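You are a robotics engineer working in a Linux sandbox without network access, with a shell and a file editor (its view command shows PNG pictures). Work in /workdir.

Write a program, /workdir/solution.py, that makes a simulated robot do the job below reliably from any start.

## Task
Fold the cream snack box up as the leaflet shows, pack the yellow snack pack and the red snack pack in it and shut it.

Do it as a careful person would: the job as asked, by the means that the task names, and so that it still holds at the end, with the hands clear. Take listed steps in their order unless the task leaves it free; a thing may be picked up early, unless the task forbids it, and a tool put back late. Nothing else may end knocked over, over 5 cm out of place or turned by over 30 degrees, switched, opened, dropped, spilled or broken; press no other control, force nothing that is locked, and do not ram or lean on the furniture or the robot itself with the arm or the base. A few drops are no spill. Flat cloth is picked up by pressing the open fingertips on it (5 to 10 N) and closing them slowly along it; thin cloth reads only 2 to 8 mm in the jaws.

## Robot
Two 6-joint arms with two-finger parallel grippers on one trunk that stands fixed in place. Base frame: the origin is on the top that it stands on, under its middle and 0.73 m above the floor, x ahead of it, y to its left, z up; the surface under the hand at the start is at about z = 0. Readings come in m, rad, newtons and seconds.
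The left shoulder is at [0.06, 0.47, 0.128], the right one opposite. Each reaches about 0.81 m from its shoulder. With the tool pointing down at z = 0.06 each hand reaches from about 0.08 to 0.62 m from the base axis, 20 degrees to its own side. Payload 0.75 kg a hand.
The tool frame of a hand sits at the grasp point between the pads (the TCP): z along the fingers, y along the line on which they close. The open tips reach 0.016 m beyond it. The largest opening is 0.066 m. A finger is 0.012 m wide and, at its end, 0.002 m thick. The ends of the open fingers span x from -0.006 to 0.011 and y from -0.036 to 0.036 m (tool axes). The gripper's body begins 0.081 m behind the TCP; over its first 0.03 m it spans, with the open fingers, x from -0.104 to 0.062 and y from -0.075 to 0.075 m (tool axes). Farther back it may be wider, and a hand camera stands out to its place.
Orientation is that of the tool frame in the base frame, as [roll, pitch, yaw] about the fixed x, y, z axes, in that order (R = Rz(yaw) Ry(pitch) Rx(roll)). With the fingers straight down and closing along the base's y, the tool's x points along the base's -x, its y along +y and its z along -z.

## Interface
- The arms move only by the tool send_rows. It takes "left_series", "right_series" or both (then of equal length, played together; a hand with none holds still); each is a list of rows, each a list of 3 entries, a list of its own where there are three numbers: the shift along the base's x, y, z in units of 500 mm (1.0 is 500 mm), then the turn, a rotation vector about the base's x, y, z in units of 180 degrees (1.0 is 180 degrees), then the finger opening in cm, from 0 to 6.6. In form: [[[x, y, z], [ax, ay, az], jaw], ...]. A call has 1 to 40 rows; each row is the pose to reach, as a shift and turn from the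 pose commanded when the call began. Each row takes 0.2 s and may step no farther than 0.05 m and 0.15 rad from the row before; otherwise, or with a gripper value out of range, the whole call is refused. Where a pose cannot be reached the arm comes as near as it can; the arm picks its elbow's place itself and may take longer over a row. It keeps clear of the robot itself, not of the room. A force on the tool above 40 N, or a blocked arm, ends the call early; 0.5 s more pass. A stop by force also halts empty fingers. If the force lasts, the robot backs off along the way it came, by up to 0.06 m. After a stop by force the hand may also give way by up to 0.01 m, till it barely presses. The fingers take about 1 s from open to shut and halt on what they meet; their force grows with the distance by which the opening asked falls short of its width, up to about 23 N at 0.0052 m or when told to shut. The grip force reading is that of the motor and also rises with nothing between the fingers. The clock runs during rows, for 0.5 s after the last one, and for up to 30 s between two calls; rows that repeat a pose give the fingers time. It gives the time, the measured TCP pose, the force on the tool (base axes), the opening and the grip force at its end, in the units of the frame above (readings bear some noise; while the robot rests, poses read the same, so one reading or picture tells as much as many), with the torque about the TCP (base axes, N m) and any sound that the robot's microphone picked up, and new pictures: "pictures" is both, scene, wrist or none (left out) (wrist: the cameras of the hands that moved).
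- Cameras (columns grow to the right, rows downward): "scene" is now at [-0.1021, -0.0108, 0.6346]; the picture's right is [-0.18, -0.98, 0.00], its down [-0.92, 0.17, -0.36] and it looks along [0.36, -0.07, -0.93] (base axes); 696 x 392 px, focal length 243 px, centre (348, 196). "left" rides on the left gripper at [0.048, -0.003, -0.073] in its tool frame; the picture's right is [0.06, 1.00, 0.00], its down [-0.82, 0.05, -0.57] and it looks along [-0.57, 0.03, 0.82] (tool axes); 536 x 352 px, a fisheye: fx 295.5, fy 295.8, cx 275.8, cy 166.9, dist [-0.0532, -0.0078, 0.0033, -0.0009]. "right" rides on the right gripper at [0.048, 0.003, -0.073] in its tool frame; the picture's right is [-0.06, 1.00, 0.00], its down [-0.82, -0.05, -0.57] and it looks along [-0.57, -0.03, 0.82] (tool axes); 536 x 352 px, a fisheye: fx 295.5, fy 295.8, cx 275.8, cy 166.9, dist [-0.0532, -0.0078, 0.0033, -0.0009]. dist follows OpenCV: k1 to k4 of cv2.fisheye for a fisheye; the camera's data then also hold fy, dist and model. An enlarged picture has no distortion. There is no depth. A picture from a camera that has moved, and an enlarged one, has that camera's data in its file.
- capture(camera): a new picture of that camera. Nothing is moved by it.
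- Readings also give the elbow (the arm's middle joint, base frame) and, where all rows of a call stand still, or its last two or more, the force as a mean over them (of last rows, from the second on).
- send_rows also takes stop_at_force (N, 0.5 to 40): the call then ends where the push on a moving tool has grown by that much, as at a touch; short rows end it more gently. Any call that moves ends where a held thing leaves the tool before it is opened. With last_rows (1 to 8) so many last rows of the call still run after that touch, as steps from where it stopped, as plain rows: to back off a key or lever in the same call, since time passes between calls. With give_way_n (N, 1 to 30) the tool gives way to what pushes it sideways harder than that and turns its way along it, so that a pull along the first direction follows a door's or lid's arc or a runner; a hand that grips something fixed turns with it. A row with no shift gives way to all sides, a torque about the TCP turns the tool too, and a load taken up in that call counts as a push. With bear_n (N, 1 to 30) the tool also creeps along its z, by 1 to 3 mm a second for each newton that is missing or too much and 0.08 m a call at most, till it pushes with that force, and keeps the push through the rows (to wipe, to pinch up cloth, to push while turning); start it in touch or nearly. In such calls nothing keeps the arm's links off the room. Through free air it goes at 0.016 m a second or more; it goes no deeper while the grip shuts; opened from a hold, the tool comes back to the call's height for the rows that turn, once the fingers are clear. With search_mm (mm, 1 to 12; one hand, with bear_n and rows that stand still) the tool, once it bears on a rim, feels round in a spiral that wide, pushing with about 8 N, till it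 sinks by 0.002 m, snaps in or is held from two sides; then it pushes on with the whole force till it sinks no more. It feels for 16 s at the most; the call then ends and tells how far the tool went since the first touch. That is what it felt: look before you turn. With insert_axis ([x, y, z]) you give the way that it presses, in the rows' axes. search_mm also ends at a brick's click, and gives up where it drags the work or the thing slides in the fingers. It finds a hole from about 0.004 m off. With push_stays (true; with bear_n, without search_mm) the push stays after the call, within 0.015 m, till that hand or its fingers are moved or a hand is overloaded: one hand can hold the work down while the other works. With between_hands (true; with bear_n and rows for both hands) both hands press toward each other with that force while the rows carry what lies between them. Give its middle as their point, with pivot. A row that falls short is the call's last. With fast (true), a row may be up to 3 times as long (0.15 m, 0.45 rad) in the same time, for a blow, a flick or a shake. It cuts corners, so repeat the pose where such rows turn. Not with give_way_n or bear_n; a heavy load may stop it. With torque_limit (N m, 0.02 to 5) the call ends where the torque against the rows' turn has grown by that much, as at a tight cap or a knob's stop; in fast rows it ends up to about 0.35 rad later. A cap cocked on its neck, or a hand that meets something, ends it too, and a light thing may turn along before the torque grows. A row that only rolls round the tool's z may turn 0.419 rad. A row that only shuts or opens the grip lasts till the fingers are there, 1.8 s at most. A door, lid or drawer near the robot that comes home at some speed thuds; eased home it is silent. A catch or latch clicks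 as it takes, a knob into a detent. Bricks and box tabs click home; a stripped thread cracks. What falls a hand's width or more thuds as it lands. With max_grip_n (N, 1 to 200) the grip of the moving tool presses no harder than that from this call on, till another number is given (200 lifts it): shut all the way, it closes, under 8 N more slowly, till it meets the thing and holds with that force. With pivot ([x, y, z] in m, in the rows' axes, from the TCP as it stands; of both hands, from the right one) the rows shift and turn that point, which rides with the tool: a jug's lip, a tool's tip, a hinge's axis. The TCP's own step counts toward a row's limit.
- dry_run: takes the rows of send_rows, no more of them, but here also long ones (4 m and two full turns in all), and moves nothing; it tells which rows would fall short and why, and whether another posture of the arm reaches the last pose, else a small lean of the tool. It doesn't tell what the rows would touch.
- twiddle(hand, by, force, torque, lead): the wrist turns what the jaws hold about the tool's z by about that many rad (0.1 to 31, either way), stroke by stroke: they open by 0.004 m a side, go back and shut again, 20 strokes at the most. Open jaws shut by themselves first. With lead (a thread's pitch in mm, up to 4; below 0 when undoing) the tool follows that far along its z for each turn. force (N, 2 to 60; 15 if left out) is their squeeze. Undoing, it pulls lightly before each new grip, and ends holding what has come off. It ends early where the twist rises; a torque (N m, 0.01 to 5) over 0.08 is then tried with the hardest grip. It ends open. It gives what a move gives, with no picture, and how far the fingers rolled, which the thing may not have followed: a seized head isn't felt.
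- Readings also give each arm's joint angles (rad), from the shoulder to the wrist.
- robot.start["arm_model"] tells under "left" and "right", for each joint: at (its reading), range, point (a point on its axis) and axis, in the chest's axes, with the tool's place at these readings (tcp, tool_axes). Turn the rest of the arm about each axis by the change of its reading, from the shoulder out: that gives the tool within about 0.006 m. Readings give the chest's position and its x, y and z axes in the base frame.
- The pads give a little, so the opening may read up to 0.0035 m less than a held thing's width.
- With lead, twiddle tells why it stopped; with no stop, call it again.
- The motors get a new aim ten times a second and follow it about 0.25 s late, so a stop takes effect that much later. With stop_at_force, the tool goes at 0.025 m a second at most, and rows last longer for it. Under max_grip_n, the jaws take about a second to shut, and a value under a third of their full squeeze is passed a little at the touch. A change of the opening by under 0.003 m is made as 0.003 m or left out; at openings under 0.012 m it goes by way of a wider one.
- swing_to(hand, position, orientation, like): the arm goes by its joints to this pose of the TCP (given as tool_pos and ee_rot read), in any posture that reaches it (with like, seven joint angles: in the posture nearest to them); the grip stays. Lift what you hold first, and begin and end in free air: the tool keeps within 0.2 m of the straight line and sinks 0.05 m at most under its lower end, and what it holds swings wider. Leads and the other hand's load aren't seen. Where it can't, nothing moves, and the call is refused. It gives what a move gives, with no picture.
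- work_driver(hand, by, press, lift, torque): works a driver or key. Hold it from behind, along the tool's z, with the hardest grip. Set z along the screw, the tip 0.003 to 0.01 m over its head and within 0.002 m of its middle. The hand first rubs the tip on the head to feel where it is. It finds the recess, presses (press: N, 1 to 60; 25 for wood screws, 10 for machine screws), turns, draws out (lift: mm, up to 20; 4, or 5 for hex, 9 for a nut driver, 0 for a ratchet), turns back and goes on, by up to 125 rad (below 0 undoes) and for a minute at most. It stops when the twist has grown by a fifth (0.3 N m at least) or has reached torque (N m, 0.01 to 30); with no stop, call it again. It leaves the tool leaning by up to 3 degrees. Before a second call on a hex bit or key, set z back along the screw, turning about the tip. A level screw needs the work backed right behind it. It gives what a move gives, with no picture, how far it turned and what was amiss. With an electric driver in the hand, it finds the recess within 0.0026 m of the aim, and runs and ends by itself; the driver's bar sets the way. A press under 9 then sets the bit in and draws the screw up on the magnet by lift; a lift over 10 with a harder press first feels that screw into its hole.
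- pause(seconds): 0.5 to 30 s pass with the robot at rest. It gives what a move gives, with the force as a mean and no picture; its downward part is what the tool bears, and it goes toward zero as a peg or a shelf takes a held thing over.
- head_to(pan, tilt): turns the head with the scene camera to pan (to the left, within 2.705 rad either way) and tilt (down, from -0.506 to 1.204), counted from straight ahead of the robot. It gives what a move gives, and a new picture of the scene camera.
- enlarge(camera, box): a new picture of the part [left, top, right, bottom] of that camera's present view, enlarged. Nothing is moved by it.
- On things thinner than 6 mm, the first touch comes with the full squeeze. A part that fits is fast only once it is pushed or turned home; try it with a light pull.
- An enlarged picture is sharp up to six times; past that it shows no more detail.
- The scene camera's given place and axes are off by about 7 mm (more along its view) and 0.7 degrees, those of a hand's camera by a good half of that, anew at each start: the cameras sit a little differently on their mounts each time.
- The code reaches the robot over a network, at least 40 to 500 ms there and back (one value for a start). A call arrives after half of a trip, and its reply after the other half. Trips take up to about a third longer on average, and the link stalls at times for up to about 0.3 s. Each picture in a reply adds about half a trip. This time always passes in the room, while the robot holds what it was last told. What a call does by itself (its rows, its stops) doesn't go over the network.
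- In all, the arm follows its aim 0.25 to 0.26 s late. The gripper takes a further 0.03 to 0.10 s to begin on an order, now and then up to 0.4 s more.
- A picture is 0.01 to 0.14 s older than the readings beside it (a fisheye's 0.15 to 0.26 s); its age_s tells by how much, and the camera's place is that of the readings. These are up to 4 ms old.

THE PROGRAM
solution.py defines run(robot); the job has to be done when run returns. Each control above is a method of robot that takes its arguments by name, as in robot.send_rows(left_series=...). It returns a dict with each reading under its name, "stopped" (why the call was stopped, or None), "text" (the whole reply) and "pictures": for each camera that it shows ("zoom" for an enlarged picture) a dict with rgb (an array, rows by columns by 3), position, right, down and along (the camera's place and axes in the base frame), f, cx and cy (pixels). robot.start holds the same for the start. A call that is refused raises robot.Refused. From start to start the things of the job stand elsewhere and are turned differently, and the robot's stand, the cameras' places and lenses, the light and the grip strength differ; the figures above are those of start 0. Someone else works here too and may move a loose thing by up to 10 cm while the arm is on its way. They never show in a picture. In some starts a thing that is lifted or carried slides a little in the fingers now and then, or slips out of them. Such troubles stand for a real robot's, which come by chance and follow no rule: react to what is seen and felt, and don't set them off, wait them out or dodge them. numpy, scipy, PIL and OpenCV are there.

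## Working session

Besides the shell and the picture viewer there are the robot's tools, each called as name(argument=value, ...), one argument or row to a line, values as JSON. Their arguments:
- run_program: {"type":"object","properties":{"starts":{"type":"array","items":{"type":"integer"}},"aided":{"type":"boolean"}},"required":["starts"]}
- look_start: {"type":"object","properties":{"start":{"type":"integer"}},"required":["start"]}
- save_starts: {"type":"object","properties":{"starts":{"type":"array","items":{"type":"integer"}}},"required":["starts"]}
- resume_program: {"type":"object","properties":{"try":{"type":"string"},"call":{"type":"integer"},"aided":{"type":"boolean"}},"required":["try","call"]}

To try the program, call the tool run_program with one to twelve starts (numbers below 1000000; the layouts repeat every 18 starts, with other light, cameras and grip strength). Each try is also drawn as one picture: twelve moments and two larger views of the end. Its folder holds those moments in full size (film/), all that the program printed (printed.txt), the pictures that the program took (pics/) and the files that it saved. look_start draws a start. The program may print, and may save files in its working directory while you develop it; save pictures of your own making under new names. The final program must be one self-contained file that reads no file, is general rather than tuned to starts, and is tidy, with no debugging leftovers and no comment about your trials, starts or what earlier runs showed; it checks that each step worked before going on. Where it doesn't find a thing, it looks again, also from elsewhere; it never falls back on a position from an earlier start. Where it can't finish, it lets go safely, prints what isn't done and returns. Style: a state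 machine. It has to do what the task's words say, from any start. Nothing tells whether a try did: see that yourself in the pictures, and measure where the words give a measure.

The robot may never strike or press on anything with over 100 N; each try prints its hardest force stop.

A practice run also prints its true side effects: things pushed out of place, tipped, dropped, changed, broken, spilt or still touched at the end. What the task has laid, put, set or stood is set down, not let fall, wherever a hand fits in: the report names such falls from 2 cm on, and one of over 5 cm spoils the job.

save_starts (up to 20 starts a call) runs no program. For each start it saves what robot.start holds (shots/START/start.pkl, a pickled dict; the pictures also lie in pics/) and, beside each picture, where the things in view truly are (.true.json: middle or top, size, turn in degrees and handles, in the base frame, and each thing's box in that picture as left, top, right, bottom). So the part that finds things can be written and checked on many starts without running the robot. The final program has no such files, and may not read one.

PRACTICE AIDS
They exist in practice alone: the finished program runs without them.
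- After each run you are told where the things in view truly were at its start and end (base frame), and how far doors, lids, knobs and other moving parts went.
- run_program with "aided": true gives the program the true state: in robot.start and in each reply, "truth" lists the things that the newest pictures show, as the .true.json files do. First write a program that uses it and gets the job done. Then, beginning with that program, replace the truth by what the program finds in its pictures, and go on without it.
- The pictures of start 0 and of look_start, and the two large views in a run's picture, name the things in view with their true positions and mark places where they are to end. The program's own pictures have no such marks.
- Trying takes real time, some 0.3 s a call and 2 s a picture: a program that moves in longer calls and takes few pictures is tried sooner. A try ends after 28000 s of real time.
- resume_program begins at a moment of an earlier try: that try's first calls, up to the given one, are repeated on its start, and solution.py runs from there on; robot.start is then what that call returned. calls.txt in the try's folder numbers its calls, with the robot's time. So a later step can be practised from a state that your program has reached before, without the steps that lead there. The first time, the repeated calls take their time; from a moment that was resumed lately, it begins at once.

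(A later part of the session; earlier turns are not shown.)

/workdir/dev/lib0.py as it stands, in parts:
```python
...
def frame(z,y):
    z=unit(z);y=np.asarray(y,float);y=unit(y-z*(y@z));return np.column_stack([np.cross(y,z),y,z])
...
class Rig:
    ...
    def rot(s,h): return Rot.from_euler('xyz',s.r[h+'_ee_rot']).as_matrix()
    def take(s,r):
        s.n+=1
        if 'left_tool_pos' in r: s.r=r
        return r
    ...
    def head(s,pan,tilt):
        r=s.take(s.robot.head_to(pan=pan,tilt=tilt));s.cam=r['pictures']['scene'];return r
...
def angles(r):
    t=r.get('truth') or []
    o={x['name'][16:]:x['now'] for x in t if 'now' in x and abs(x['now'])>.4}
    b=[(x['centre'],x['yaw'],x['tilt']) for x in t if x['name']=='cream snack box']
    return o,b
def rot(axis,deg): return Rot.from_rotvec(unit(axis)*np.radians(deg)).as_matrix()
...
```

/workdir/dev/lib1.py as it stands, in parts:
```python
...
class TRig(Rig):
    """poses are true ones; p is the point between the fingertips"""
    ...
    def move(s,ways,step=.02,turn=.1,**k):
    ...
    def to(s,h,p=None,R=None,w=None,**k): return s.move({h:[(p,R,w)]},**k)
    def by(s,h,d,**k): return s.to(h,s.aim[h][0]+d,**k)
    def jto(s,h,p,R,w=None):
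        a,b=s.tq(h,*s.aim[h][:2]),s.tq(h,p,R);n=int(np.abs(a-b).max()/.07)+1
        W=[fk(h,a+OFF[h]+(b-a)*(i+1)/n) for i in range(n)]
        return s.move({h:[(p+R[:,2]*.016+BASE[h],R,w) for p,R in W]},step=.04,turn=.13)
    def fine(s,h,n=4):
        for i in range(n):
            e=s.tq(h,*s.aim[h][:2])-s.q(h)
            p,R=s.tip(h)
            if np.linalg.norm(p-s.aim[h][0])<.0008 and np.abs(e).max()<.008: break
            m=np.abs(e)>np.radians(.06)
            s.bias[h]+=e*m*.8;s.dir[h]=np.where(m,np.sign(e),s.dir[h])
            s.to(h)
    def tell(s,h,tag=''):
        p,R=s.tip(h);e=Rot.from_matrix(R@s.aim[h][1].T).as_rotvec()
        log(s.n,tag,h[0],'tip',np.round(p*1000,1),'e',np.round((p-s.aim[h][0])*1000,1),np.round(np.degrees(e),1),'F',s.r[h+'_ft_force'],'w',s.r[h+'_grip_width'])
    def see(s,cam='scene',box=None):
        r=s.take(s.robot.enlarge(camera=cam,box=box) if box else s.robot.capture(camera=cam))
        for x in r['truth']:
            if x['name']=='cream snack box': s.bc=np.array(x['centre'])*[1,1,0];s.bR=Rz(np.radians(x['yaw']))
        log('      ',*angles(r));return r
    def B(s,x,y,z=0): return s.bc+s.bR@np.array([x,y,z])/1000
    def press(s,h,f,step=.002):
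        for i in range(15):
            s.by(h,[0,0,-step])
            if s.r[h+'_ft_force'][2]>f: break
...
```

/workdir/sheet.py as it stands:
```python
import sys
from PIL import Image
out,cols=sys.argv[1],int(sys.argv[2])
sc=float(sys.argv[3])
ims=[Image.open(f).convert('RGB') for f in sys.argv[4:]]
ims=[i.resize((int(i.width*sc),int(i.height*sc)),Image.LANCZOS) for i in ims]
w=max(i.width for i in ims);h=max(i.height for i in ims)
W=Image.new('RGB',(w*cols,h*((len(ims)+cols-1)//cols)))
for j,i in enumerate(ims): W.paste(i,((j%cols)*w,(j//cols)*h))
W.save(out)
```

View /workdir/pics/a.png

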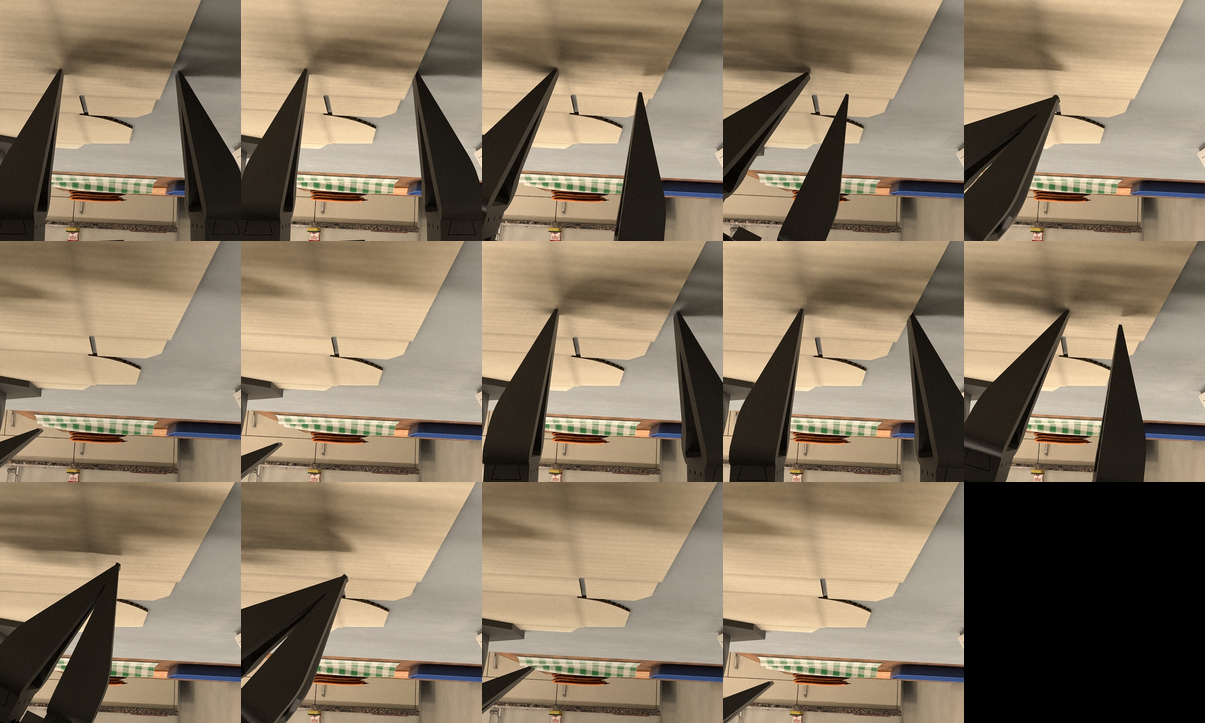

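```bash
cd /workdir && ls && ls dev runs && cat dev/lib0.py
```

```text
dev
geo.py
last.sh
ortho.py
pics
runs
sheet.py
shots
solution.py
start0
dev:
e1.py
e2.py
e3.py
e4.py
e5.py
fit24.pkl
fit6.pkl
kin.py
lib0.py
lib1.py
log.txt
t1.py
t2.py
t3.py
t4.py
t5.py
t6.py
vis0.py

runs:
002_start12
003_start12
004_start14
005_start6
006_start6
007_start6
008_start6
009_start6
010_start24
010_start6
011_start24
011_start6
012_start6
013_start6
import numpy as np, cv2, json, pickle, sys, time
from scipy.spatial.transform import Rotation as Rot, Slerp
np.set_printoptions(precision=4,suppress=True,linewidth=200)
LOG=open('log.txt','w')
def log(*a):
    print(*a,file=LOG,flush=True)
def unit(v):
    v=np.asarray(v,float);return v/np.linalg.norm(v)
def frame(z,y):
    z=unit(z);y=np.asarray(y,float);y=unit(y-z*(y@z));return np.column_stack([np.cross(y,z),y,z])
def proj(c,p):
    d=np.array(p)-c['position']
    return np.array([c['cx']+c['f']*d@c['right']/(d@c['along']),c['cy']+c['f']*d@c['down']/(d@c['along'])])
class Rig:
    def __init__(s,robot):
        s.robot=robot;s.r=robot.start;s.n=0
        s.cmd={h:[s.pos(h),s.rot(h),s.r[h+'_grip_width']] for h in('left','right')}
    def pos(s,h): return np.array(s.r[h+'_tool_pos'])
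    def rot(s,h): return Rot.from_euler('xyz',s.r[h+'_ee_rot']).as_matrix()
    def take(s,r):
        s.n+=1
        if 'left_tool_pos' in r: s.r=r
        return r
    def show(s,h,tag=''):
        e=Rot.from_matrix(s.rot(h)@s.cmd[h][1].T).as_rotvec()
        log(s.n,tag,h,'t=%.1f'%s.r['clock'],'p',np.round(s.pos(h)*1000,1),'err',np.round((s.pos(h)-s.cmd[h][0])*1000,1),'rot',np.round(np.degrees(e),1),'F',s.r[h+'_ft_force'],'w',s.r[h+'_grip_width'],s.r['stopped'] or '')
    def swing(s,h,p,R,**k):
        r=s.take(s.robot.swing_to(hand=h,position=list(map(float,p)),orientation=Rot.from_matrix(R).as_euler('xyz').tolist(),**k))
        s.cmd[h][0]=np.array(p,float);s.cmd[h][1]=R
        return r
    def rows(s,h,ways,step,turn):
        p,R,w=s.cmd[h];out=[]
        for q,Q,v in ways:
            q=p if q is None else np.array(q,float);Q=R if Q is None else Q;v=w if v is None else v
            rv=Rot.from_matrix(Q@R.T).as_rotvec()
            n=max(1,int(np.ceil(max(np.linalg.norm(q-p)/step,np.linalg.norm(rv)/turn)-1e-6)))
            for i in range(1,n+1):
                out.append((p+(q-p)*i/n,Rot.from_rotvec(rv*i/n).as_matrix()@R,w+(v-w)*i/n))
            p,R,w=q,Q,v
        return out
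    def path(s,ways,step=.03,turn=.12,**k):
        rows={h:s.rows(h,w,step,turn) for h,w in ways.items()}
        n=max(map(len,rows.values()))
        for h in rows: rows[h]+=[rows[h][-1]]*(n-len(rows[h]))
        for a in range(0,n,40):
            args={}
            for h in rows:
                p0,R0,_=s.cmd[h]
                args[h+'_series']=[[((p-p0)/.5).tolist(),(Rot.from_matrix(R@R0.T).as_rotvec()/np.pi).tolist(),float(np.clip(w*100,0,6.6))] for p,R,w in rows[h][a:a+40]]
            r=s.take(s.robot.send_rows(**args,**k))
            for h in rows: s.cmd[h]=list(rows[h][a:a+40][-1])
            if r['stopped'] or 'out of reach' in r['text']:
                log('!!',r['stopped'],[l for l in r['text'].split('\n') if 'out of reach' in l])
                for h in rows: s.cmd[h][:2]=s.pos(h),s.rot(h)
                break
        return r
    def go(s,h,p=None,R=None,w=None,**k):
        return s.path({h:[(p,R,w)]},**k)
    def jways(s,h,p0,R0,p,R):
        a,b=ik(h,p0,R0),ik(h,p,R);n=int(np.abs(a-b).max()/.1)+1
        return [fk(h,a+(b-a)*(i+1)/n)+(None,) for i in range(n)]
    def zoom(s,p,half=58,name=None):
        u=proj(s.cam,p)
        u=np.clip(u,[half,half*.563],[696-half,392-half*.563])
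        r=s.take(s.robot.enlarge(camera='scene',box=[int(v) for v in (u[0]-half,u[1]-half*.563,u[0]+half,u[1]+half*.563)]))
        return r
    def head(s,pan,tilt):
        r=s.take(s.robot.head_to(pan=pan,tilt=tilt));s.cam=r['pictures']['scene'];return r
    def settle(s,h,p,R,n=2,**k):
        for i in range(n):
            s.go(h,s.cmd[h][0]+(p-s.pos(h)),R@s.rot(h).T@s.cmd[h][1],**k)
    def wz(s,h,p,half=60):
        c=s.take(s.robot.capture(camera=h))['pictures'][h]
        u=fproj(c,p)
        u=np.clip(u,[half,half*.66],[536-half,352-half*.66])
        return s.take(s.robot.enlarge(camera=h,box=[int(v) for v in (u[0]-half,u[1]-half*.66,u[0]+half,u[1]+half*.66)]))
def fproj(c,p):
    d=np.array(p)-c['position'];x,y,z=d@c['right'],d@c['down'],d@c['along']
    r=np.hypot(x,y);t=np.arctan2(r,z);k=c['dist'];td=t*(1+k[0]*t**2+k[1]*t**4+k[2]*t**6+k[3]*t**8)
    return np.array([c['cx']+c['f']*td*x/r,c['cy']+c['fy']*td*y/r])
def angles(r):
    t=r.get('truth') or []
    o={x['name'][16:]:x['now'] for x in t if 'now' in x and abs(x['now'])>.4}
    b=[(x['centre'],x['yaw'],x['tilt']) for x in t if x['name']=='cream snack box']
    return o,b
def rot(axis,deg): return Rot.from_rotvec(unit(axis)*np.radians(deg)).as_matrix()
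SH={'left':np.array([.06,.47,.128]),'right':np.array([.06,-.47,.128])}
SG={'left':np.array([-1,1,1,-1,1,-1]),'right':np.array([1,1,1,1,1,1])}
def Rz(a): return np.array([[np.cos(a),-np.sin(a),0],[np.sin(a),np.cos(a),0],[0,0,1]])
def Ry(a): return np.array([[np.cos(a),0,np.sin(a)],[0,1,0],[-np.sin(a),0,np.cos(a)]])
def fk(h,q):
    q=np.array(q)*SG[h]
    A=Rz(q[0])@Ry(q[1]);e=SH[h]+A@[.05955,0,.3];B=A@Ry(q[2]);w=e+B@[0,0,.3]
    R=B@Rz(q[3])@Ry(q[4])@Rz(q[5]);return w+R@[0,0,.2],R
def ik(h,p,R):
    w=p-R[:,2]*.2-SH[h];a=np.arctan2(w[1],w[0]);r=np.hypot(w[0],w[1]);d=np.linalg.norm(w)
    L=np.hypot(.05955,.3);off=np.arctan2(.05955,.3)
    c=(d*d-L*L-.09)/(2*L*.3)
    if abs(c)>1: return None
    e=np.arccos(c);s=np.arctan2(r,w[2])-np.arctan2(.3*np.sin(e),L+.3*np.cos(e))-off;e+=off
    M=(Rz(a)@Ry(s+e)).T@R
    return np.array([a,s,e,np.arctan2(M[1,2],M[0,2]),np.arccos(np.clip(M[2,2],-1,1)),np.arctan2(M[2,1],-M[2,0])])*SG[h]
def joints(r,h): return np.array(r[h+'_joint angles'])[[0,1,3,4,5,6]]
```

```bash
cd /workdir && cat dev/lib1.py && cat dev/e5.py && cat last.sh
```

```text
OFF={'left':np.radians([.62,.48,.05,-3.68,.9,.85]),'right':np.radians([-.7,-.12,.18,1.72,-3.01,-1.4])}
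BASE={'left':np.array([-.2,-5.6,-2.3])/1000,'right':np.array([-10.6,.8,.5])/1000}
FR=np.radians([.28,.35,.3,.12,.17,.25])
class TRig(Rig):
    """poses are true ones; p is the point between the fingertips"""
    def __init__(s,robot):
        Rig.__init__(s,robot);s.aim={};s.bias={h:np.zeros(6) for h in SH};s.dir={h:np.zeros(6) for h in SH}
        for h in SH: s.aim[h]=[*s.tip(h),s.cmd[h][2]]
    def q(s,h): return ik(h,s.pos(h),s.rot(h))
    def tip(s,h):
        p,R=fk(h,s.q(h)+OFF[h]);return p+R[:,2]*.016+BASE[h],R
    def tq(s,h,p,R):
        q=ik(h,p-R[:,2]*.016-BASE[h],R)
        assert q is not None,(h,p)
        return q-OFF[h]
    def move(s,ways,step=.02,turn=.1,**k):
        out={}
        for h,w in ways.items():
            keep=s.cmd[h];s.cmd[h]=s.aim[h];rows=s.rows(h,w,step,turn);s.cmd[h]=keep
            q0=s.tq(h,*s.aim[h][:2]);o=[]
            for p,R,v in rows:
                q=s.tq(h,p,R);s.dir[h]=np.clip(s.dir[h]+(q-q0)/np.radians(.1),-1,1);q0=q
                o.append(fk(h,q+s.bias[h]+FR*s.dir[h])+(v,))
            out[h]=o;s.aim[h]=list(rows[-1])
        r=s.path(out,step=.049,turn=.149,**k)
        if r['stopped'] or 'out of reach' in r['text']:
            for h in ways: s.aim[h][:2]=s.tip(h);s.bias[h]*=0;s.dir[h]*=0
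        return r
    def to(s,h,p=None,R=None,w=None,**k): return s.move({h:[(p,R,w)]},**k)
    def by(s,h,d,**k): return s.to(h,s.aim[h][0]+d,**k)
    def jto(s,h,p,R,w=None):
        a,b=s.tq(h,*s.aim[h][:2]),s.tq(h,p,R);n=int(np.abs(a-b).max()/.07)+1
        W=[fk(h,a+OFF[h]+(b-a)*(i+1)/n) for i in range(n)]
        return s.move({h:[(p+R[:,2]*.016+BASE[h],R,w) for p,R in W]},step=.04,turn=.13)
    def fine(s,h,n=4):
        for i in range(n):
            e=s.tq(h,*s.aim[h][:2])-s.q(h)
            p,R=s.tip(h)
            if np.linalg.norm(p-s.aim[h][0])<.0008 and np.abs(e).max()<.008: break
            m=np.abs(e)>np.radians(.06)
            s.bias[h]+=e*m*.8;s.dir[h]=np.where(m,np.sign(e),s.dir[h])
            s.to(h)
    def tell(s,h,tag=''):
        p,R=s.tip(h);e=Rot.from_matrix(R@s.aim[h][1].T).as_rotvec()
        log(s.n,tag,h[0],'tip',np.round(p*1000,1),'e',np.round((p-s.aim[h][0])*1000,1),np.round(np.degrees(e),1),'F',s.r[h+'_ft_force'],'w',s.r[h+'_grip_width'])
    def see(s,cam='scene',box=None):
        r=s.take(s.robot.enlarge(camera=cam,box=box) if box else s.robot.capture(camera=cam))
        for x in r['truth']:
            if x['name']=='cream snack box': s.bc=np.array(x['centre'])*[1,1,0];s.bR=Rz(np.radians(x['yaw']))
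        log('      ',*angles(r));return r
    def B(s,x,y,z=0): return s.bc+s.bR@np.array([x,y,z])/1000
    def press(s,h,f,step=.002):
        for i in range(15):
            s.by(h,[0,0,-step])
            if s.r[h+'_ft_force'][2]>f: break
Z=np.array([0,0,1.])
def run(robot):
    g=TRig(robot)
    g.head(0,1.2);g.see()
    g.jto('left',np.array([.255,.0,.12]),frame([0,-1,-1.1],[1,0,0]));g.by('left',[0,-.04,-.08])
    box=[196,124,346,224]
    for grip,tilt in ((8,2.5),(14,2.5)):
        n=g.bR@[-1,0,0];ax=np.cross(n,Z)
        R=rot(ax,-tilt)@frame(-Z,-n)
        w=.060
        p=g.B(-(145+3-30),30,2)
        g.jto('right',p+[0,0,.08],R,w);g.to('right',p+[0,0,.006]);g.fine('right');g.tell('right','over')
        g.press('right',13);g.tell('right','down');g.see('left',box)
        g.move({'right':[(None,None,0)]*2},max_grip_n=grip);g.tell('right','shut');g.see('left',box)
        p0,R0,_=g.aim['right'];t=g.tip('right')[0]
        piv=t-n*g.r['right_grip_width']/2;piv[2]=.003
        for aa in ((5,10,15),(20,25,30),(35,40,45)):
            r=g.move({'right':[(piv+rot(ax,a)@(t-piv)+p0-t,rot(ax,a)@R0,0) for a in aa]})
            g.tell('right',aa[-1]);g.see('left',box)
            if r['stopped']: break
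        g.by('right',[0,0,.012]);g.to('right',w=.066);g.by('right',[0,0,.06]);g.see('left',box)
        g.take(robot.pause(seconds=20));r=g.see('left',box)
        if angles(r)[0].get('left side',0)>3: break
#!/bin/bash
# usage: last.sh cols scale [glob]
cd /workdir; R=$(ls -d runs/* | sort -V | tail -1); cut -c1-${W:-220} $R/log.txt | tail -${N:-60}; rm -f pics/a.png; python3 sheet.py pics/a.png ${1:-4} ${2:-.6} $(ls $R/pics/${3:-*zoom.png} | tail -${M:-24})
```

View /workdir/start0/pics/000_scene.png

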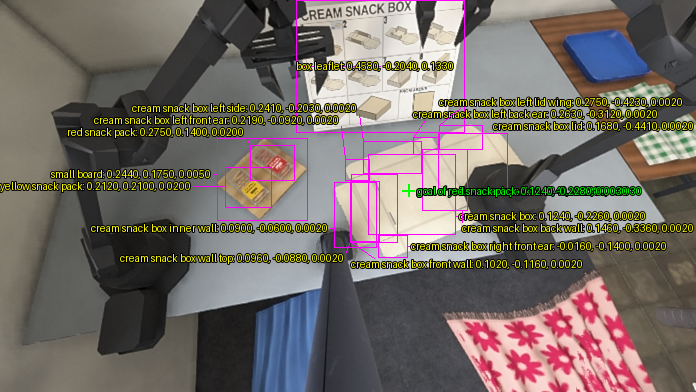

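```bash
cd /workdir && cat runs/013_start6/log.txt | cut -c1-200; ls runs/013_start6 runs/013_start6/pics | head -50; cat shots/6/pics/000_scene.true.json | head -80; ls pics
```

```text
       {} [([0.135, -0.14, 0.002], -180.0, 0)]
10 over r tip [ 251.9 -171.5    7.1] e [-1.1 -1.5 -0.9] [-0.4  0.1 -0.2] F [-1.0, -1.4, -0.1] w 0.06
17 down r tip [ 254.1 -170.2    1. ] e [ 1.1 -0.2  7. ] [ 0.1  0.1 -0.2] F [-2.6, -4.5, 17.2] w 0.0601
       {} [([0.135, -0.14, 0.002], -180.0, 0)]
19 shut r tip [ 253.9 -169.5    1.1] e [0.9 0.5 7.1] [ 0.3  0.1 -0.2] F [-2.6, -3.8, 15.9] w 0.0551
       {} [([0.137, -0.139, 0.002], -180.0, 0)]
21 15 r tip [ 252.3 -165.8    7.9] e [-0.3  4.2  6.7] [ 1.3 -0.2  0.9] F [0.4, 0.3, 1.0] w 0.0397
       {} [([0.141, -0.136, 0.002], -180.0, 0)]
23 30 r tip [ 247.5 -165.7   10. ] e [-2.8  4.3  2. ] [0.9 0.8 1.2] F [0.4, 2.3, -0.6] w 0.0187
       {} [([0.141, -0.136, 0.002], -180.0, 0)]
25 45 r tip [ 241.9 -163.4   17.4] e [-4.4  6.6  3.3] [1.3 1.4 1.8] F [0.1, 0.0, 0.5] w 0.0
       {} [([0.141, -0.136, 0.002], -180.0, 0)]
       {} [([0.141, -0.136, 0.002], -180.0, 0)]
       {} [([0.141, -0.136, 0.002], -180.0, 0)]
38 over r tip [ 260.2 -164.6    7.6] e [ 1.2  1.4 -0.4] [ 0.4 -0.2 -0.1] F [0.4, 0.8, -1.0] w 0.0597
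45 down r tip [ 260.3 -163.3    1.2] e [1.3 2.7 7.2] [ 0.6 -0.6 -0.1] F [-0.1, -3.2, 13.4] w 0.0597
       {} [([0.141, -0.136, 0.002], -180.0, 0)]
47 shut r tip [ 259.  -163.     1.3] e [0.  3.  7.3] [ 0.9 -0.5 -0.1] F [0.1, -1.4, 12.1] w 0.053
       {} [([0.141, -0.136, 0.002], -180.0, 0)]
49 15 r tip [ 257.6 -160.     5.6] e [-0.9  6.   4.6] [ 1.5 -0.2  0.7] F [1.5, 1.2, -0.7] w 0.0203
       {} [([0.144, -0.133, 0.002], -179.0, 0)]
51 30 r tip [ 251.9 -158.7    9.6] e [-4.4  7.3  2.1] [1.4 0.9 1.3] F [1.3, 1.7, -0.7] w 0.0
       {} [([0.144, -0.133, 0.002], -179.0, 0)]
53 45 r tip [ 246.4 -157.5   16.3] e [-6.   8.5  3.1] [1.8 1.7 2.3] F [0.5, 0.1, 1.0] w 0.0
       {} [([0.144, -0.133, 0.002], -179.0, 0)]
       {} [([0.144, -0.133, 0.002], -179.0, 0)]
       {} [([0.144, -0.133, 0.002], -179.0, 0)]
runs/013_start6:
calls.txt
film
film.png
log.txt
pics
printed.txt
solution.py

runs/013_start6/pics:
000_left.json
000_left.png
000_right.json
000_right.png
000_scene.json
000_scene.png
001_scene.json
001_scene.png
002_scene.json
002_scene.png
021_zoom.json
021_zoom.png
024_zoom.json
024_zoom.png
026_zoom.json
026_zoom.png
028_zoom.json
028_zoom.png
030_zoom.json
030_zoom.png
035_zoom.json
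035_zoom.png
038_zoom.json
038_zoom.png
054_zoom.json
054_zoom.png
057_zoom.json
057_zoom.png
059_zoom.json
059_zoom.png
061_zoom.json
061_zoom.png
063_zoom.json
063_zoom.png
068_zoom.json
068_zoom.png
071_zoom.json
071_zoom.png
{"time_s": 0.0, "things": [{"name": "cream snack box", "centre": [0.135, -0.14, 0.002], "size": [0.188, 0.173, 0.003], "yaw": -180.0, "tilt": 0, "foot_top_z": [0.0, 0.003], "box": [378, 149, 465, 236]}, {"name": "yellow snack pack", "centre": [0.164, 0.227, 0.02], "size": [0.054, 0.122, 0.022], "yaw": -94.0, "tilt": 0, "foot_top_z": [0.009, 0.031], "box": [223, 140, 262, 199]}, {"name": "cream snack box inside", "top": [0.135, -0.142, 0.003], "size": [0.161, 0.136], "yaw": -180.0}, {"name": "red snack pack", "centre": [0.16, 0.133, 0.02], "size": [0.054, 0.122, 0.022], "yaw": -90.0, "tilt": 0, "foot_top_z": [0.009, 0.031], "box": [272, 144, 304, 202]}, {"name": "box leaflet", "centre": [0.461, -0.215, 0.133], "size": [0.42, 0.193, 0.265], "yaw": -86.0, "tilt": 0, "foot_top_z": [0.0, 0.265], "box": [356, 0, 576, 101]}, {"name": "cream snack box left side", "centre": [0.255, -0.139, 0.002], "moves": "turns", "axis": [0.0, -1.0, 0.0], "pivot": [0.229, -0.14, 0.002], "now": 0.0, "shut_open": [90.0, 0.0], "box": [378, 129, 455, 151]}, {"name": "cream snack box left back ear", "centre": [0.255, -0.251, 0.002], "handles": [[0.245, -0.273, 0.002]], "moves": "turns", "axis": [-1.0, 0.0, 0.0], "pivot": [0.256, -0.223, 0.002], "now": 0.0, "shut_open": [90.0, 0.0], "box": [453, 132, 482, 151]}, {"name": "cream snack box left front ear", "centre": [0.254, -0.027, 0.002], "handles": [[0.244, -0.004, 0.002]], "moves": "turns", "axis": [1.0, 0.0, 0.0], "pivot": [0.255, -0.056, 0.002], "now": -0.0, "shut_open": [90.0, 0.0], "box": [352, 129, 379, 148]}, {"name":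 "small board", "centre": [0.162, 0.18, 0.005], "size": [0.19, 0.17, 0.009], "yaw": -92.0, "tilt": 0, "foot_top_z": [0.0, 0.009], "box": [214, 134, 316, 215]}, {"name": "cream snack box back wall", "centre": [0.135, -0.252, 0.002], "moves": "turns", "axis": [-1.0, 0.0, 0.0], "pivot": [0.135, -0.226, 0.002], "now": -0.0, "shut_open": [90.0, 0.0], "box": [457, 151, 491, 237]}, {"name": "cream snack box front wall", "centre": [0.135, -0.028, 0.002], "moves": "turns", "axis": [1.0, 0.0, 0.0], "pivot": [0.135, -0.053, 0.002], "now": -0.0, "shut_open": [90.0, 0.0], "box": [353, 148, 378, 234]}, {"name": "cream snack box inner wall", "centre": [0.134, 0.03, 0.002], "handles": [[0.134, 0.047, 0.002]], "moves": "turns", "axis": [1.0, 0.0, 0.0], "pivot": [0.135, 0.005, 0.002], "now": -0.0, "shut_open": [90.0, 0.0], "box": [324, 149, 351, 230]}, {"name": "cream snack box left lid wing", "centre": [0.245, -0.362, 0.002], "handles": [[0.26, -0.374, 0.002]], "moves": "turns", "axis": [0.0, -1.0, 0.0], "pivot": [0.225, -0.359, 0.002], "now": 0.0, "shut_open": [90.0, 0.0], "box": [483, 137, 552, 156]}, {"name": "cream snack box wall top", "centre": [0.135, 0.001, 0.002], "moves": "turns", "axis": [1.0, 0.0, 0.0], "pivot": [0.135, -0.002, 0.002], "now": -0.0, "shut_open": [90.0, 0.0], "box": [349, 149, 354, 223]}, {"name": "cream snack box lid", "centre": [0.136, -0.359, 0.002], "moves": "turns", "axis": [-1.0, 0.0, 0.0], "pivot": [0.135, -0.277, 0.002], "now": 0.0, "shut_open": [90.0, 0.0], "box": [480, 154, 560, 236]}, {"name": "cream snack box right side", "centre": [0.015, -0.14, 0.002], "moves": "turns", "axis": [0.0, 1.0, 0.0], "pivot": [0.041, -0.14, 0.002], "now": 0.0, "shut_open": [90.0, 0.0], "box": [379, 233, 466, 262]}]}a.png
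leaf.png
sheet0.png
sheet1.png
sheet2.png
```

View /workdir/pics/leaf.png

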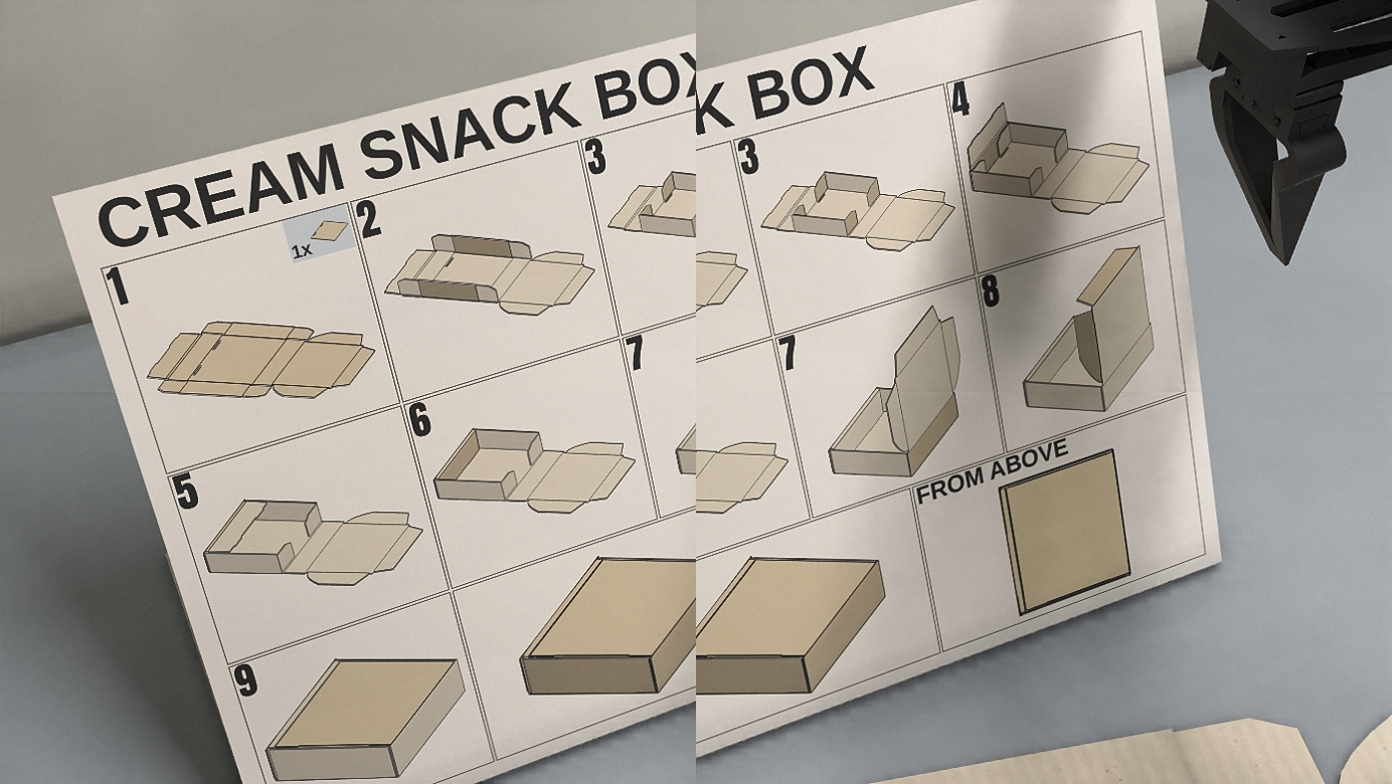

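```bash
cd /workdir && python3 sheet.py pics/a.png 4 .6 $(ls runs/013_start6/pics/*zoom.png | head -8); cat sheet.py; cat runs/007_start6/log.txt | cut -c1-200 | head -60
```

```text
import sys
from PIL import Image
out,cols=sys.argv[1],int(sys.argv[2])
sc=float(sys.argv[3])
ims=[Image.open(f).convert('RGB') for f in sys.argv[4:]]
ims=[i.resize((int(i.width*sc),int(i.height*sc)),Image.LANCZOS) for i in ims]
w=max(i.width for i in ims);h=max(i.height for i in ims)
W=Image.new('RGB',(w*cols,h*((len(ims)+cols-1)//cols)))
for j,i in enumerate(ims): W.paste(i,((j%cols)*w,(j//cols)*h))
W.save(out)
8  right t=13.1 p [ 255.  -169.6   33.8] err [-2.1  0.9  5.1] rot [-1.5 -1.1  0.3] F [0.0, 0.4, 1.1] w 0.066 
16 down right t=18.5 p [ 256.3 -170.3   16.8] err [-0.8  0.2  9.1] rot [-1.3 -1.1  0.3] F [-0.9, -1.5, 10.8] w 0.0654 
      ({}, [([0.135, -0.14, 0.002], -180.0, 0)])
18 shut right t=24.9 p [ 260.7 -170.3   16. ] err [3.6 0.2 8.3] rot [-0.5 -1.4 -0.4] F [3.1, 0.2, 6.8] w 0.0486 
      ({}, [([0.136, -0.14, 0.002], -180.0, 0)])
20 5 right t=26.1 p [ 260.7 -170.5   17.8] err [4.9 0.  7.9] rot [-0.7 -1.1 -0.4] F [2.7, 1.1, 8.3] w 0.0484 
      ({'left side': 4.3}, [([0.136, -0.14, 0.002], -180.0, 0)])
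22 10 right t=27.4 p [ 260.2 -170.5   19.8] err [5.9 0.  7.9] rot [-0.8 -1.1 -0.6] F [3.3, 0.4, 9.4] w 0.0485 
      ({'left side': 7.8}, [([0.136, -0.14, 0.002], -180.0, 0)])
24 15 right t=29.5 p [ 251.6 -169.4   18.8] err [-1.1  1.1  4.9] rot [-0.9  2.1 -0.1] F [-0.1, -0.2, 1.1] w 0.0206 stopped in row 2 (right hand): the held thing left the tool; the commanded pose is no
      ({}, [([0.14, -0.139, 0.002], 180.0, 0)])
26 20 right t=30.8 p [ 252.1 -169.5   17.9] err [1.2 1.  2.3] rot [-1.3  2.5 -0.1] F [1.4, 3.0, -1.3] w 0.0 
      ({}, [([0.141, -0.139, 0.002], 180.0, 0)])
28 25 right t=32.0 p [ 250.  -168.8   20.8] err [1.1 1.7 3.6] rot [-1.1  2.3 -0.2] F [1.0, 1.8, 0.1] w 0.0 
      ({}, [([0.141, -0.139, 0.002], 180.0, 0)])
30 30 right t=33.2 p [ 251.4 -169.2   22.3] err [4.6 1.3 3.6] rot [-1.3  6.2  0. ] F [0.8, 1.9, -0.6] w 0.0 
      ({}, [([0.141, -0.139, 0.002], 180.0, 0)])
32 35 right t=34.3 p [ 252.8 -169.2   24.3] err [8.2 1.3 4.4] rot [-1.3 10.6  0.4] F [1.2, 2.1, -0.1] w 0.0 
      ({}, [([0.141, -0.139, 0.002], 180.0, 0)])
34 40 right t=35.3 p [ 253.6 -170.1   24.6] err [11.3  0.4  3.6] rot [-1.5 15.3  0.7] F [1.4, 1.2, -0.7] w 0.0 
      ({}, [([0.141, -0.139, 0.002], 180.0, 0)])
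37 rel right t=37.9 p [ 252.7 -173.2   70.7] err [10.4 -2.7 -0.3] rot [-1.9 15.2  0.2] F [-0.4, -0.5, -2.4] w 0.066 
      ({}, [([0.133, -0.139, 0.002], -180.0, 0)])
39 wait right t=58.5 p [ 252.8 -170.6   74.7] err [10.5 -0.1  3.7] rot [-1.5 15.   0.4] F [0.5, 0.4, -0.7] w 0.066 
      ({}, [([0.133, -0.139, 0.002], -180.0, 0)])
```

View /workdir/pics/a.png

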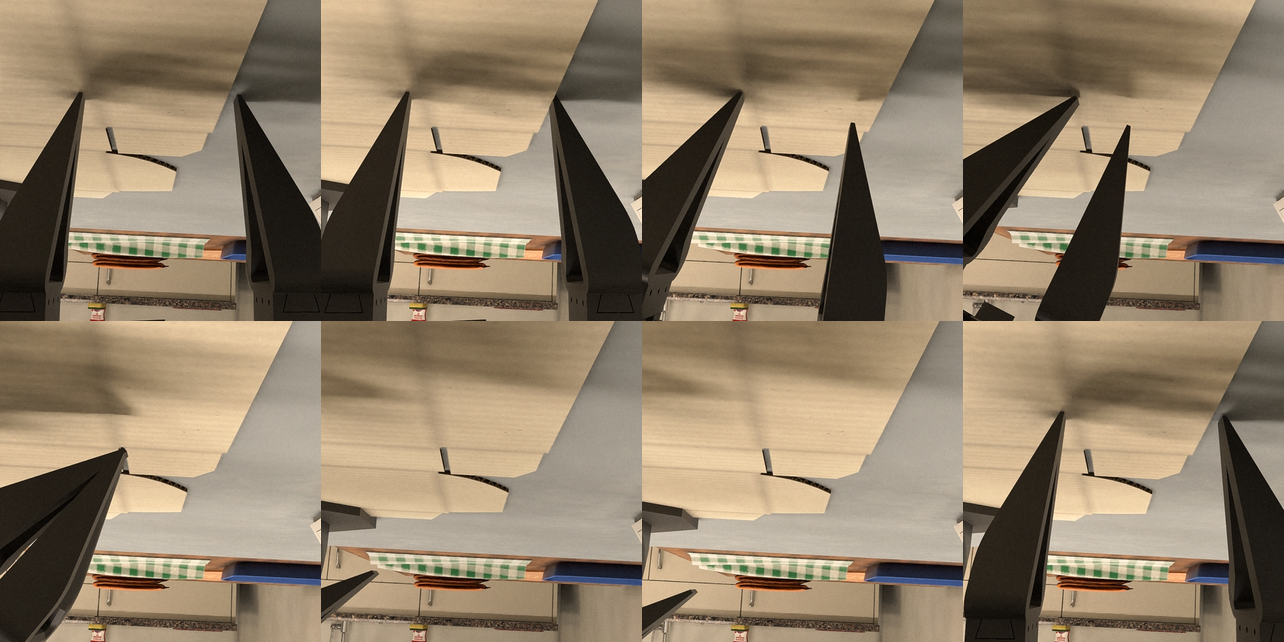

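```bash
cd /workdir && cat > dev/e6.py <<'EOF'
def run(robot):
    g=TRig(robot)
    g.head(0,1.2);g.see()
    box=[380,90,480,146]
    RL=frame([0,-1,-1.0],[1,0,0])
    pl=g.B(20,-50,3)
    g.jto('left',pl+[0,0,.06],RL,0);g.to('left',pl+[0,0,.008]);g.tell('left');g.press('left',14,.003);g.tell('left','hold')
    n=g.bR@[-1,0,0];ax=np.cross(n,Z)
    for push,tilt in ((.004,8),(.008,8),(.012,8)):
        R=rot(ax,-tilt)@frame(-Z,-n)
        off=R[:,1]*.0322
        p=g.B(-150,30,0)+off
        g.jto('right',p+[0,0,.07],R,.066);g.to('right',p+[0,0,.004]);g.fine('right');g.tell('right','over')
        g.press('right',6);g.tell('right','down')
        H=g.B(-94,30,1.5)
        g.by('right',-n*(.005+push),step=.004);g.tell('right','push');g.see('scene',box)
        t=H+n*(.051-push)+[0,0,-.0015]
        r=g.move({'right':[(H+rot(ax,a)@(t-H)+off,None,None) for a in (8,16,24,32,40)]})
        g.tell('right','up');r=g.see('scene',box)
        if angles(r)[0].get('left side',0)>10:
            g.take(robot.pause(seconds=2));g.see('scene',box)
            g.move({'right':[(H+rot(ax,a)@(t-H)+off,None,None) for a in (50,60,70)]})
            g.tell('right','up');r=g.see('scene',box)
        g.by('right',n*.03+[0,0,.03]);r=g.see('scene',box)
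        if angles(r)[0].get('left side',0)>3: break
    g.take(robot.pause(seconds=20));r=g.see('scene',box)
EOF
cat dev/lib0.py dev/lib1.py dev/e6.py > solution.py
```

```text
(no output)
```

run_program(
  starts=[6],
  aided=true,
)

```text
start 6: the program ran to its end; ended at 72 s after 55 calls; force stops 0; side effects: order box is still touched; picture: runs/014_start6/film.png
truly, at the start (base frame, m): cream snack box middle [0.135, -0.14, 0.002], turned -180.0 degrees; yellow snack pack middle [0.164, 0.227, 0.02], turned -94.0 degrees; cream snack box inside top [0.135, -0.142, 0.003], turned -180.0 degrees; red snack pack middle [0.16, 0.133, 0.02], turned -90.0 degrees; box leaflet middle [0.461, -0.215, 0.133], turned -86.0 degrees; cream snack box left side middle [0.255, -0.139, 0.002], turned to 0.0 degrees (shut 90.0, open 0.0); cream snack box left back ear middle [0.255, -0.251, 0.002], turned to 0.0 degrees (shut 90.0, open 0.0); cream snack box left front ear middle [0.254, -0.027, 0.002], turned to -0.0 degrees (shut 90.0, open 0.0); small board middle [0.162, 0.18, 0.005], turned -92.0 degrees; cream snack box back wall middle [0.135, -0.252, 0.002], turned to -0.0 degrees (shut 90.0, open 0.0); cream snack box front wall middle [0.135, -0.028, 0.002], turned to -0.0 degrees (shut 90.0, open 0.0); cream snack box inner wall middle [0.134, 0.03, 0.002], turned to -0.0 degrees (shut 90.0, open 0.0); cream snack box left lid wing middle [0.245, -0.362, 0.002], turned to 0.0 degrees (shut 90.0, open 0.0); cream snack box wall top middle [0.135, 0.001, 0.002], turned to -0.0 degrees (shut 90.0, open 0.0); cream snack box lid middle [0.136, -0.359, 0.002], turned to 0.0 degrees (shut 90.0, open 0.0); cream snack box right side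 middle [0.015, -0.14, 0.002], turned to 0.0 degrees (shut 90.0, open 0.0)
truly, at the end (base frame, m): cream snack box middle [0.127, -0.145, 0.002], turned 177.0 degrees; yellow snack pack middle [0.164, 0.227, 0.02], turned -94.0 degrees; cream snack box inside top [0.127, -0.147, 0.003], turned 177.0 degrees; red snack pack middle [0.16, 0.133, 0.02], turned -90.0 degrees; cream snack box front wall middle [0.133, -0.033, 0.002], turned to 0.0 degrees (shut 90.0, open 0.0); cream snack box wall top middle [0.135, -0.004, 0.002], turned to -0.0 degrees (shut 90.0, open 0.0); cream snack box left side middle [0.246, -0.152, 0.002], turned to 0.2 degrees (shut 90.0, open 0.0); cream snack box inner wall middle [0.137, 0.024, 0.002], turned to -0.0 degrees (shut 90.0, open 0.0); cream snack box left back ear middle [0.24, -0.263, 0.002], turned to 0.0 degrees (shut 90.0, open 0.0); cream snack box right front ear middle [0.014, -0.026, 0.002], turned to 0.0 degrees (shut 90.0, open 0.0); cream snack box right side middle [0.007, -0.138, 0.002], turned to 0.0 degrees (shut 90.0, open 0.0); cream snack box left front ear middle [0.253, -0.039, 0.002], turned to 0.0 degrees (shut 90.0, open 0.0); cream snack box back wall middle [0.12, -0.257, 0.002], turned to 0.0 degrees (shut 90.0, open 0.0); box leaflet middle [0.461, -0.215, 0.133], turned -86.0 degrees; cream snack box right back ear middle [0.001, -0.25, 0.002], turned to 0.1 degrees (shut 90.0, open 0.0); cream snack box left lid wing middle [0.223, -0.373, 0.002], turned to 0.0 degrees (shut 90.0, open 0.0)
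truly, parts that move: cream snack box left side turns from 90 (shut) to 0 (open) degrees: 0 at the start, 0 to 0.8 on the way, 0.2 at the end; cream snack box left back ear turns from 90 (shut) to 0 (open) degrees: 0 at the start, 0 to 0 on the way, 0 at the end; cream snack box left front ear turns from 90 (shut) to 0 (open) degrees: -0 at the start, -0 to -0 on the way, 0 at the end; cream snack box back wall turns from 90 (shut) to 0 (open) degrees: -0 at the start, -0 to -0 on the way, 0 at the end; cream snack box front wall turns from 90 (shut) to 0 (open) degrees: -0 at the start, -0 to -0 on the way, 0 at the end; cream snack box inner wall turns from 90 (shut) to 0 (open) degrees: -0 at the start, -0 to -0 on the way, -0 at the end; cream snack box left lid wing turns from 90 (shut) to 0 (open) degrees: 0 at the start, 0 to 0 on the way, 0 at the end; cream snack box wall top turns from 90 (shut) to 0 (open) degrees: -0 at the start, -0 to -0 on the way, -0 at the end
```

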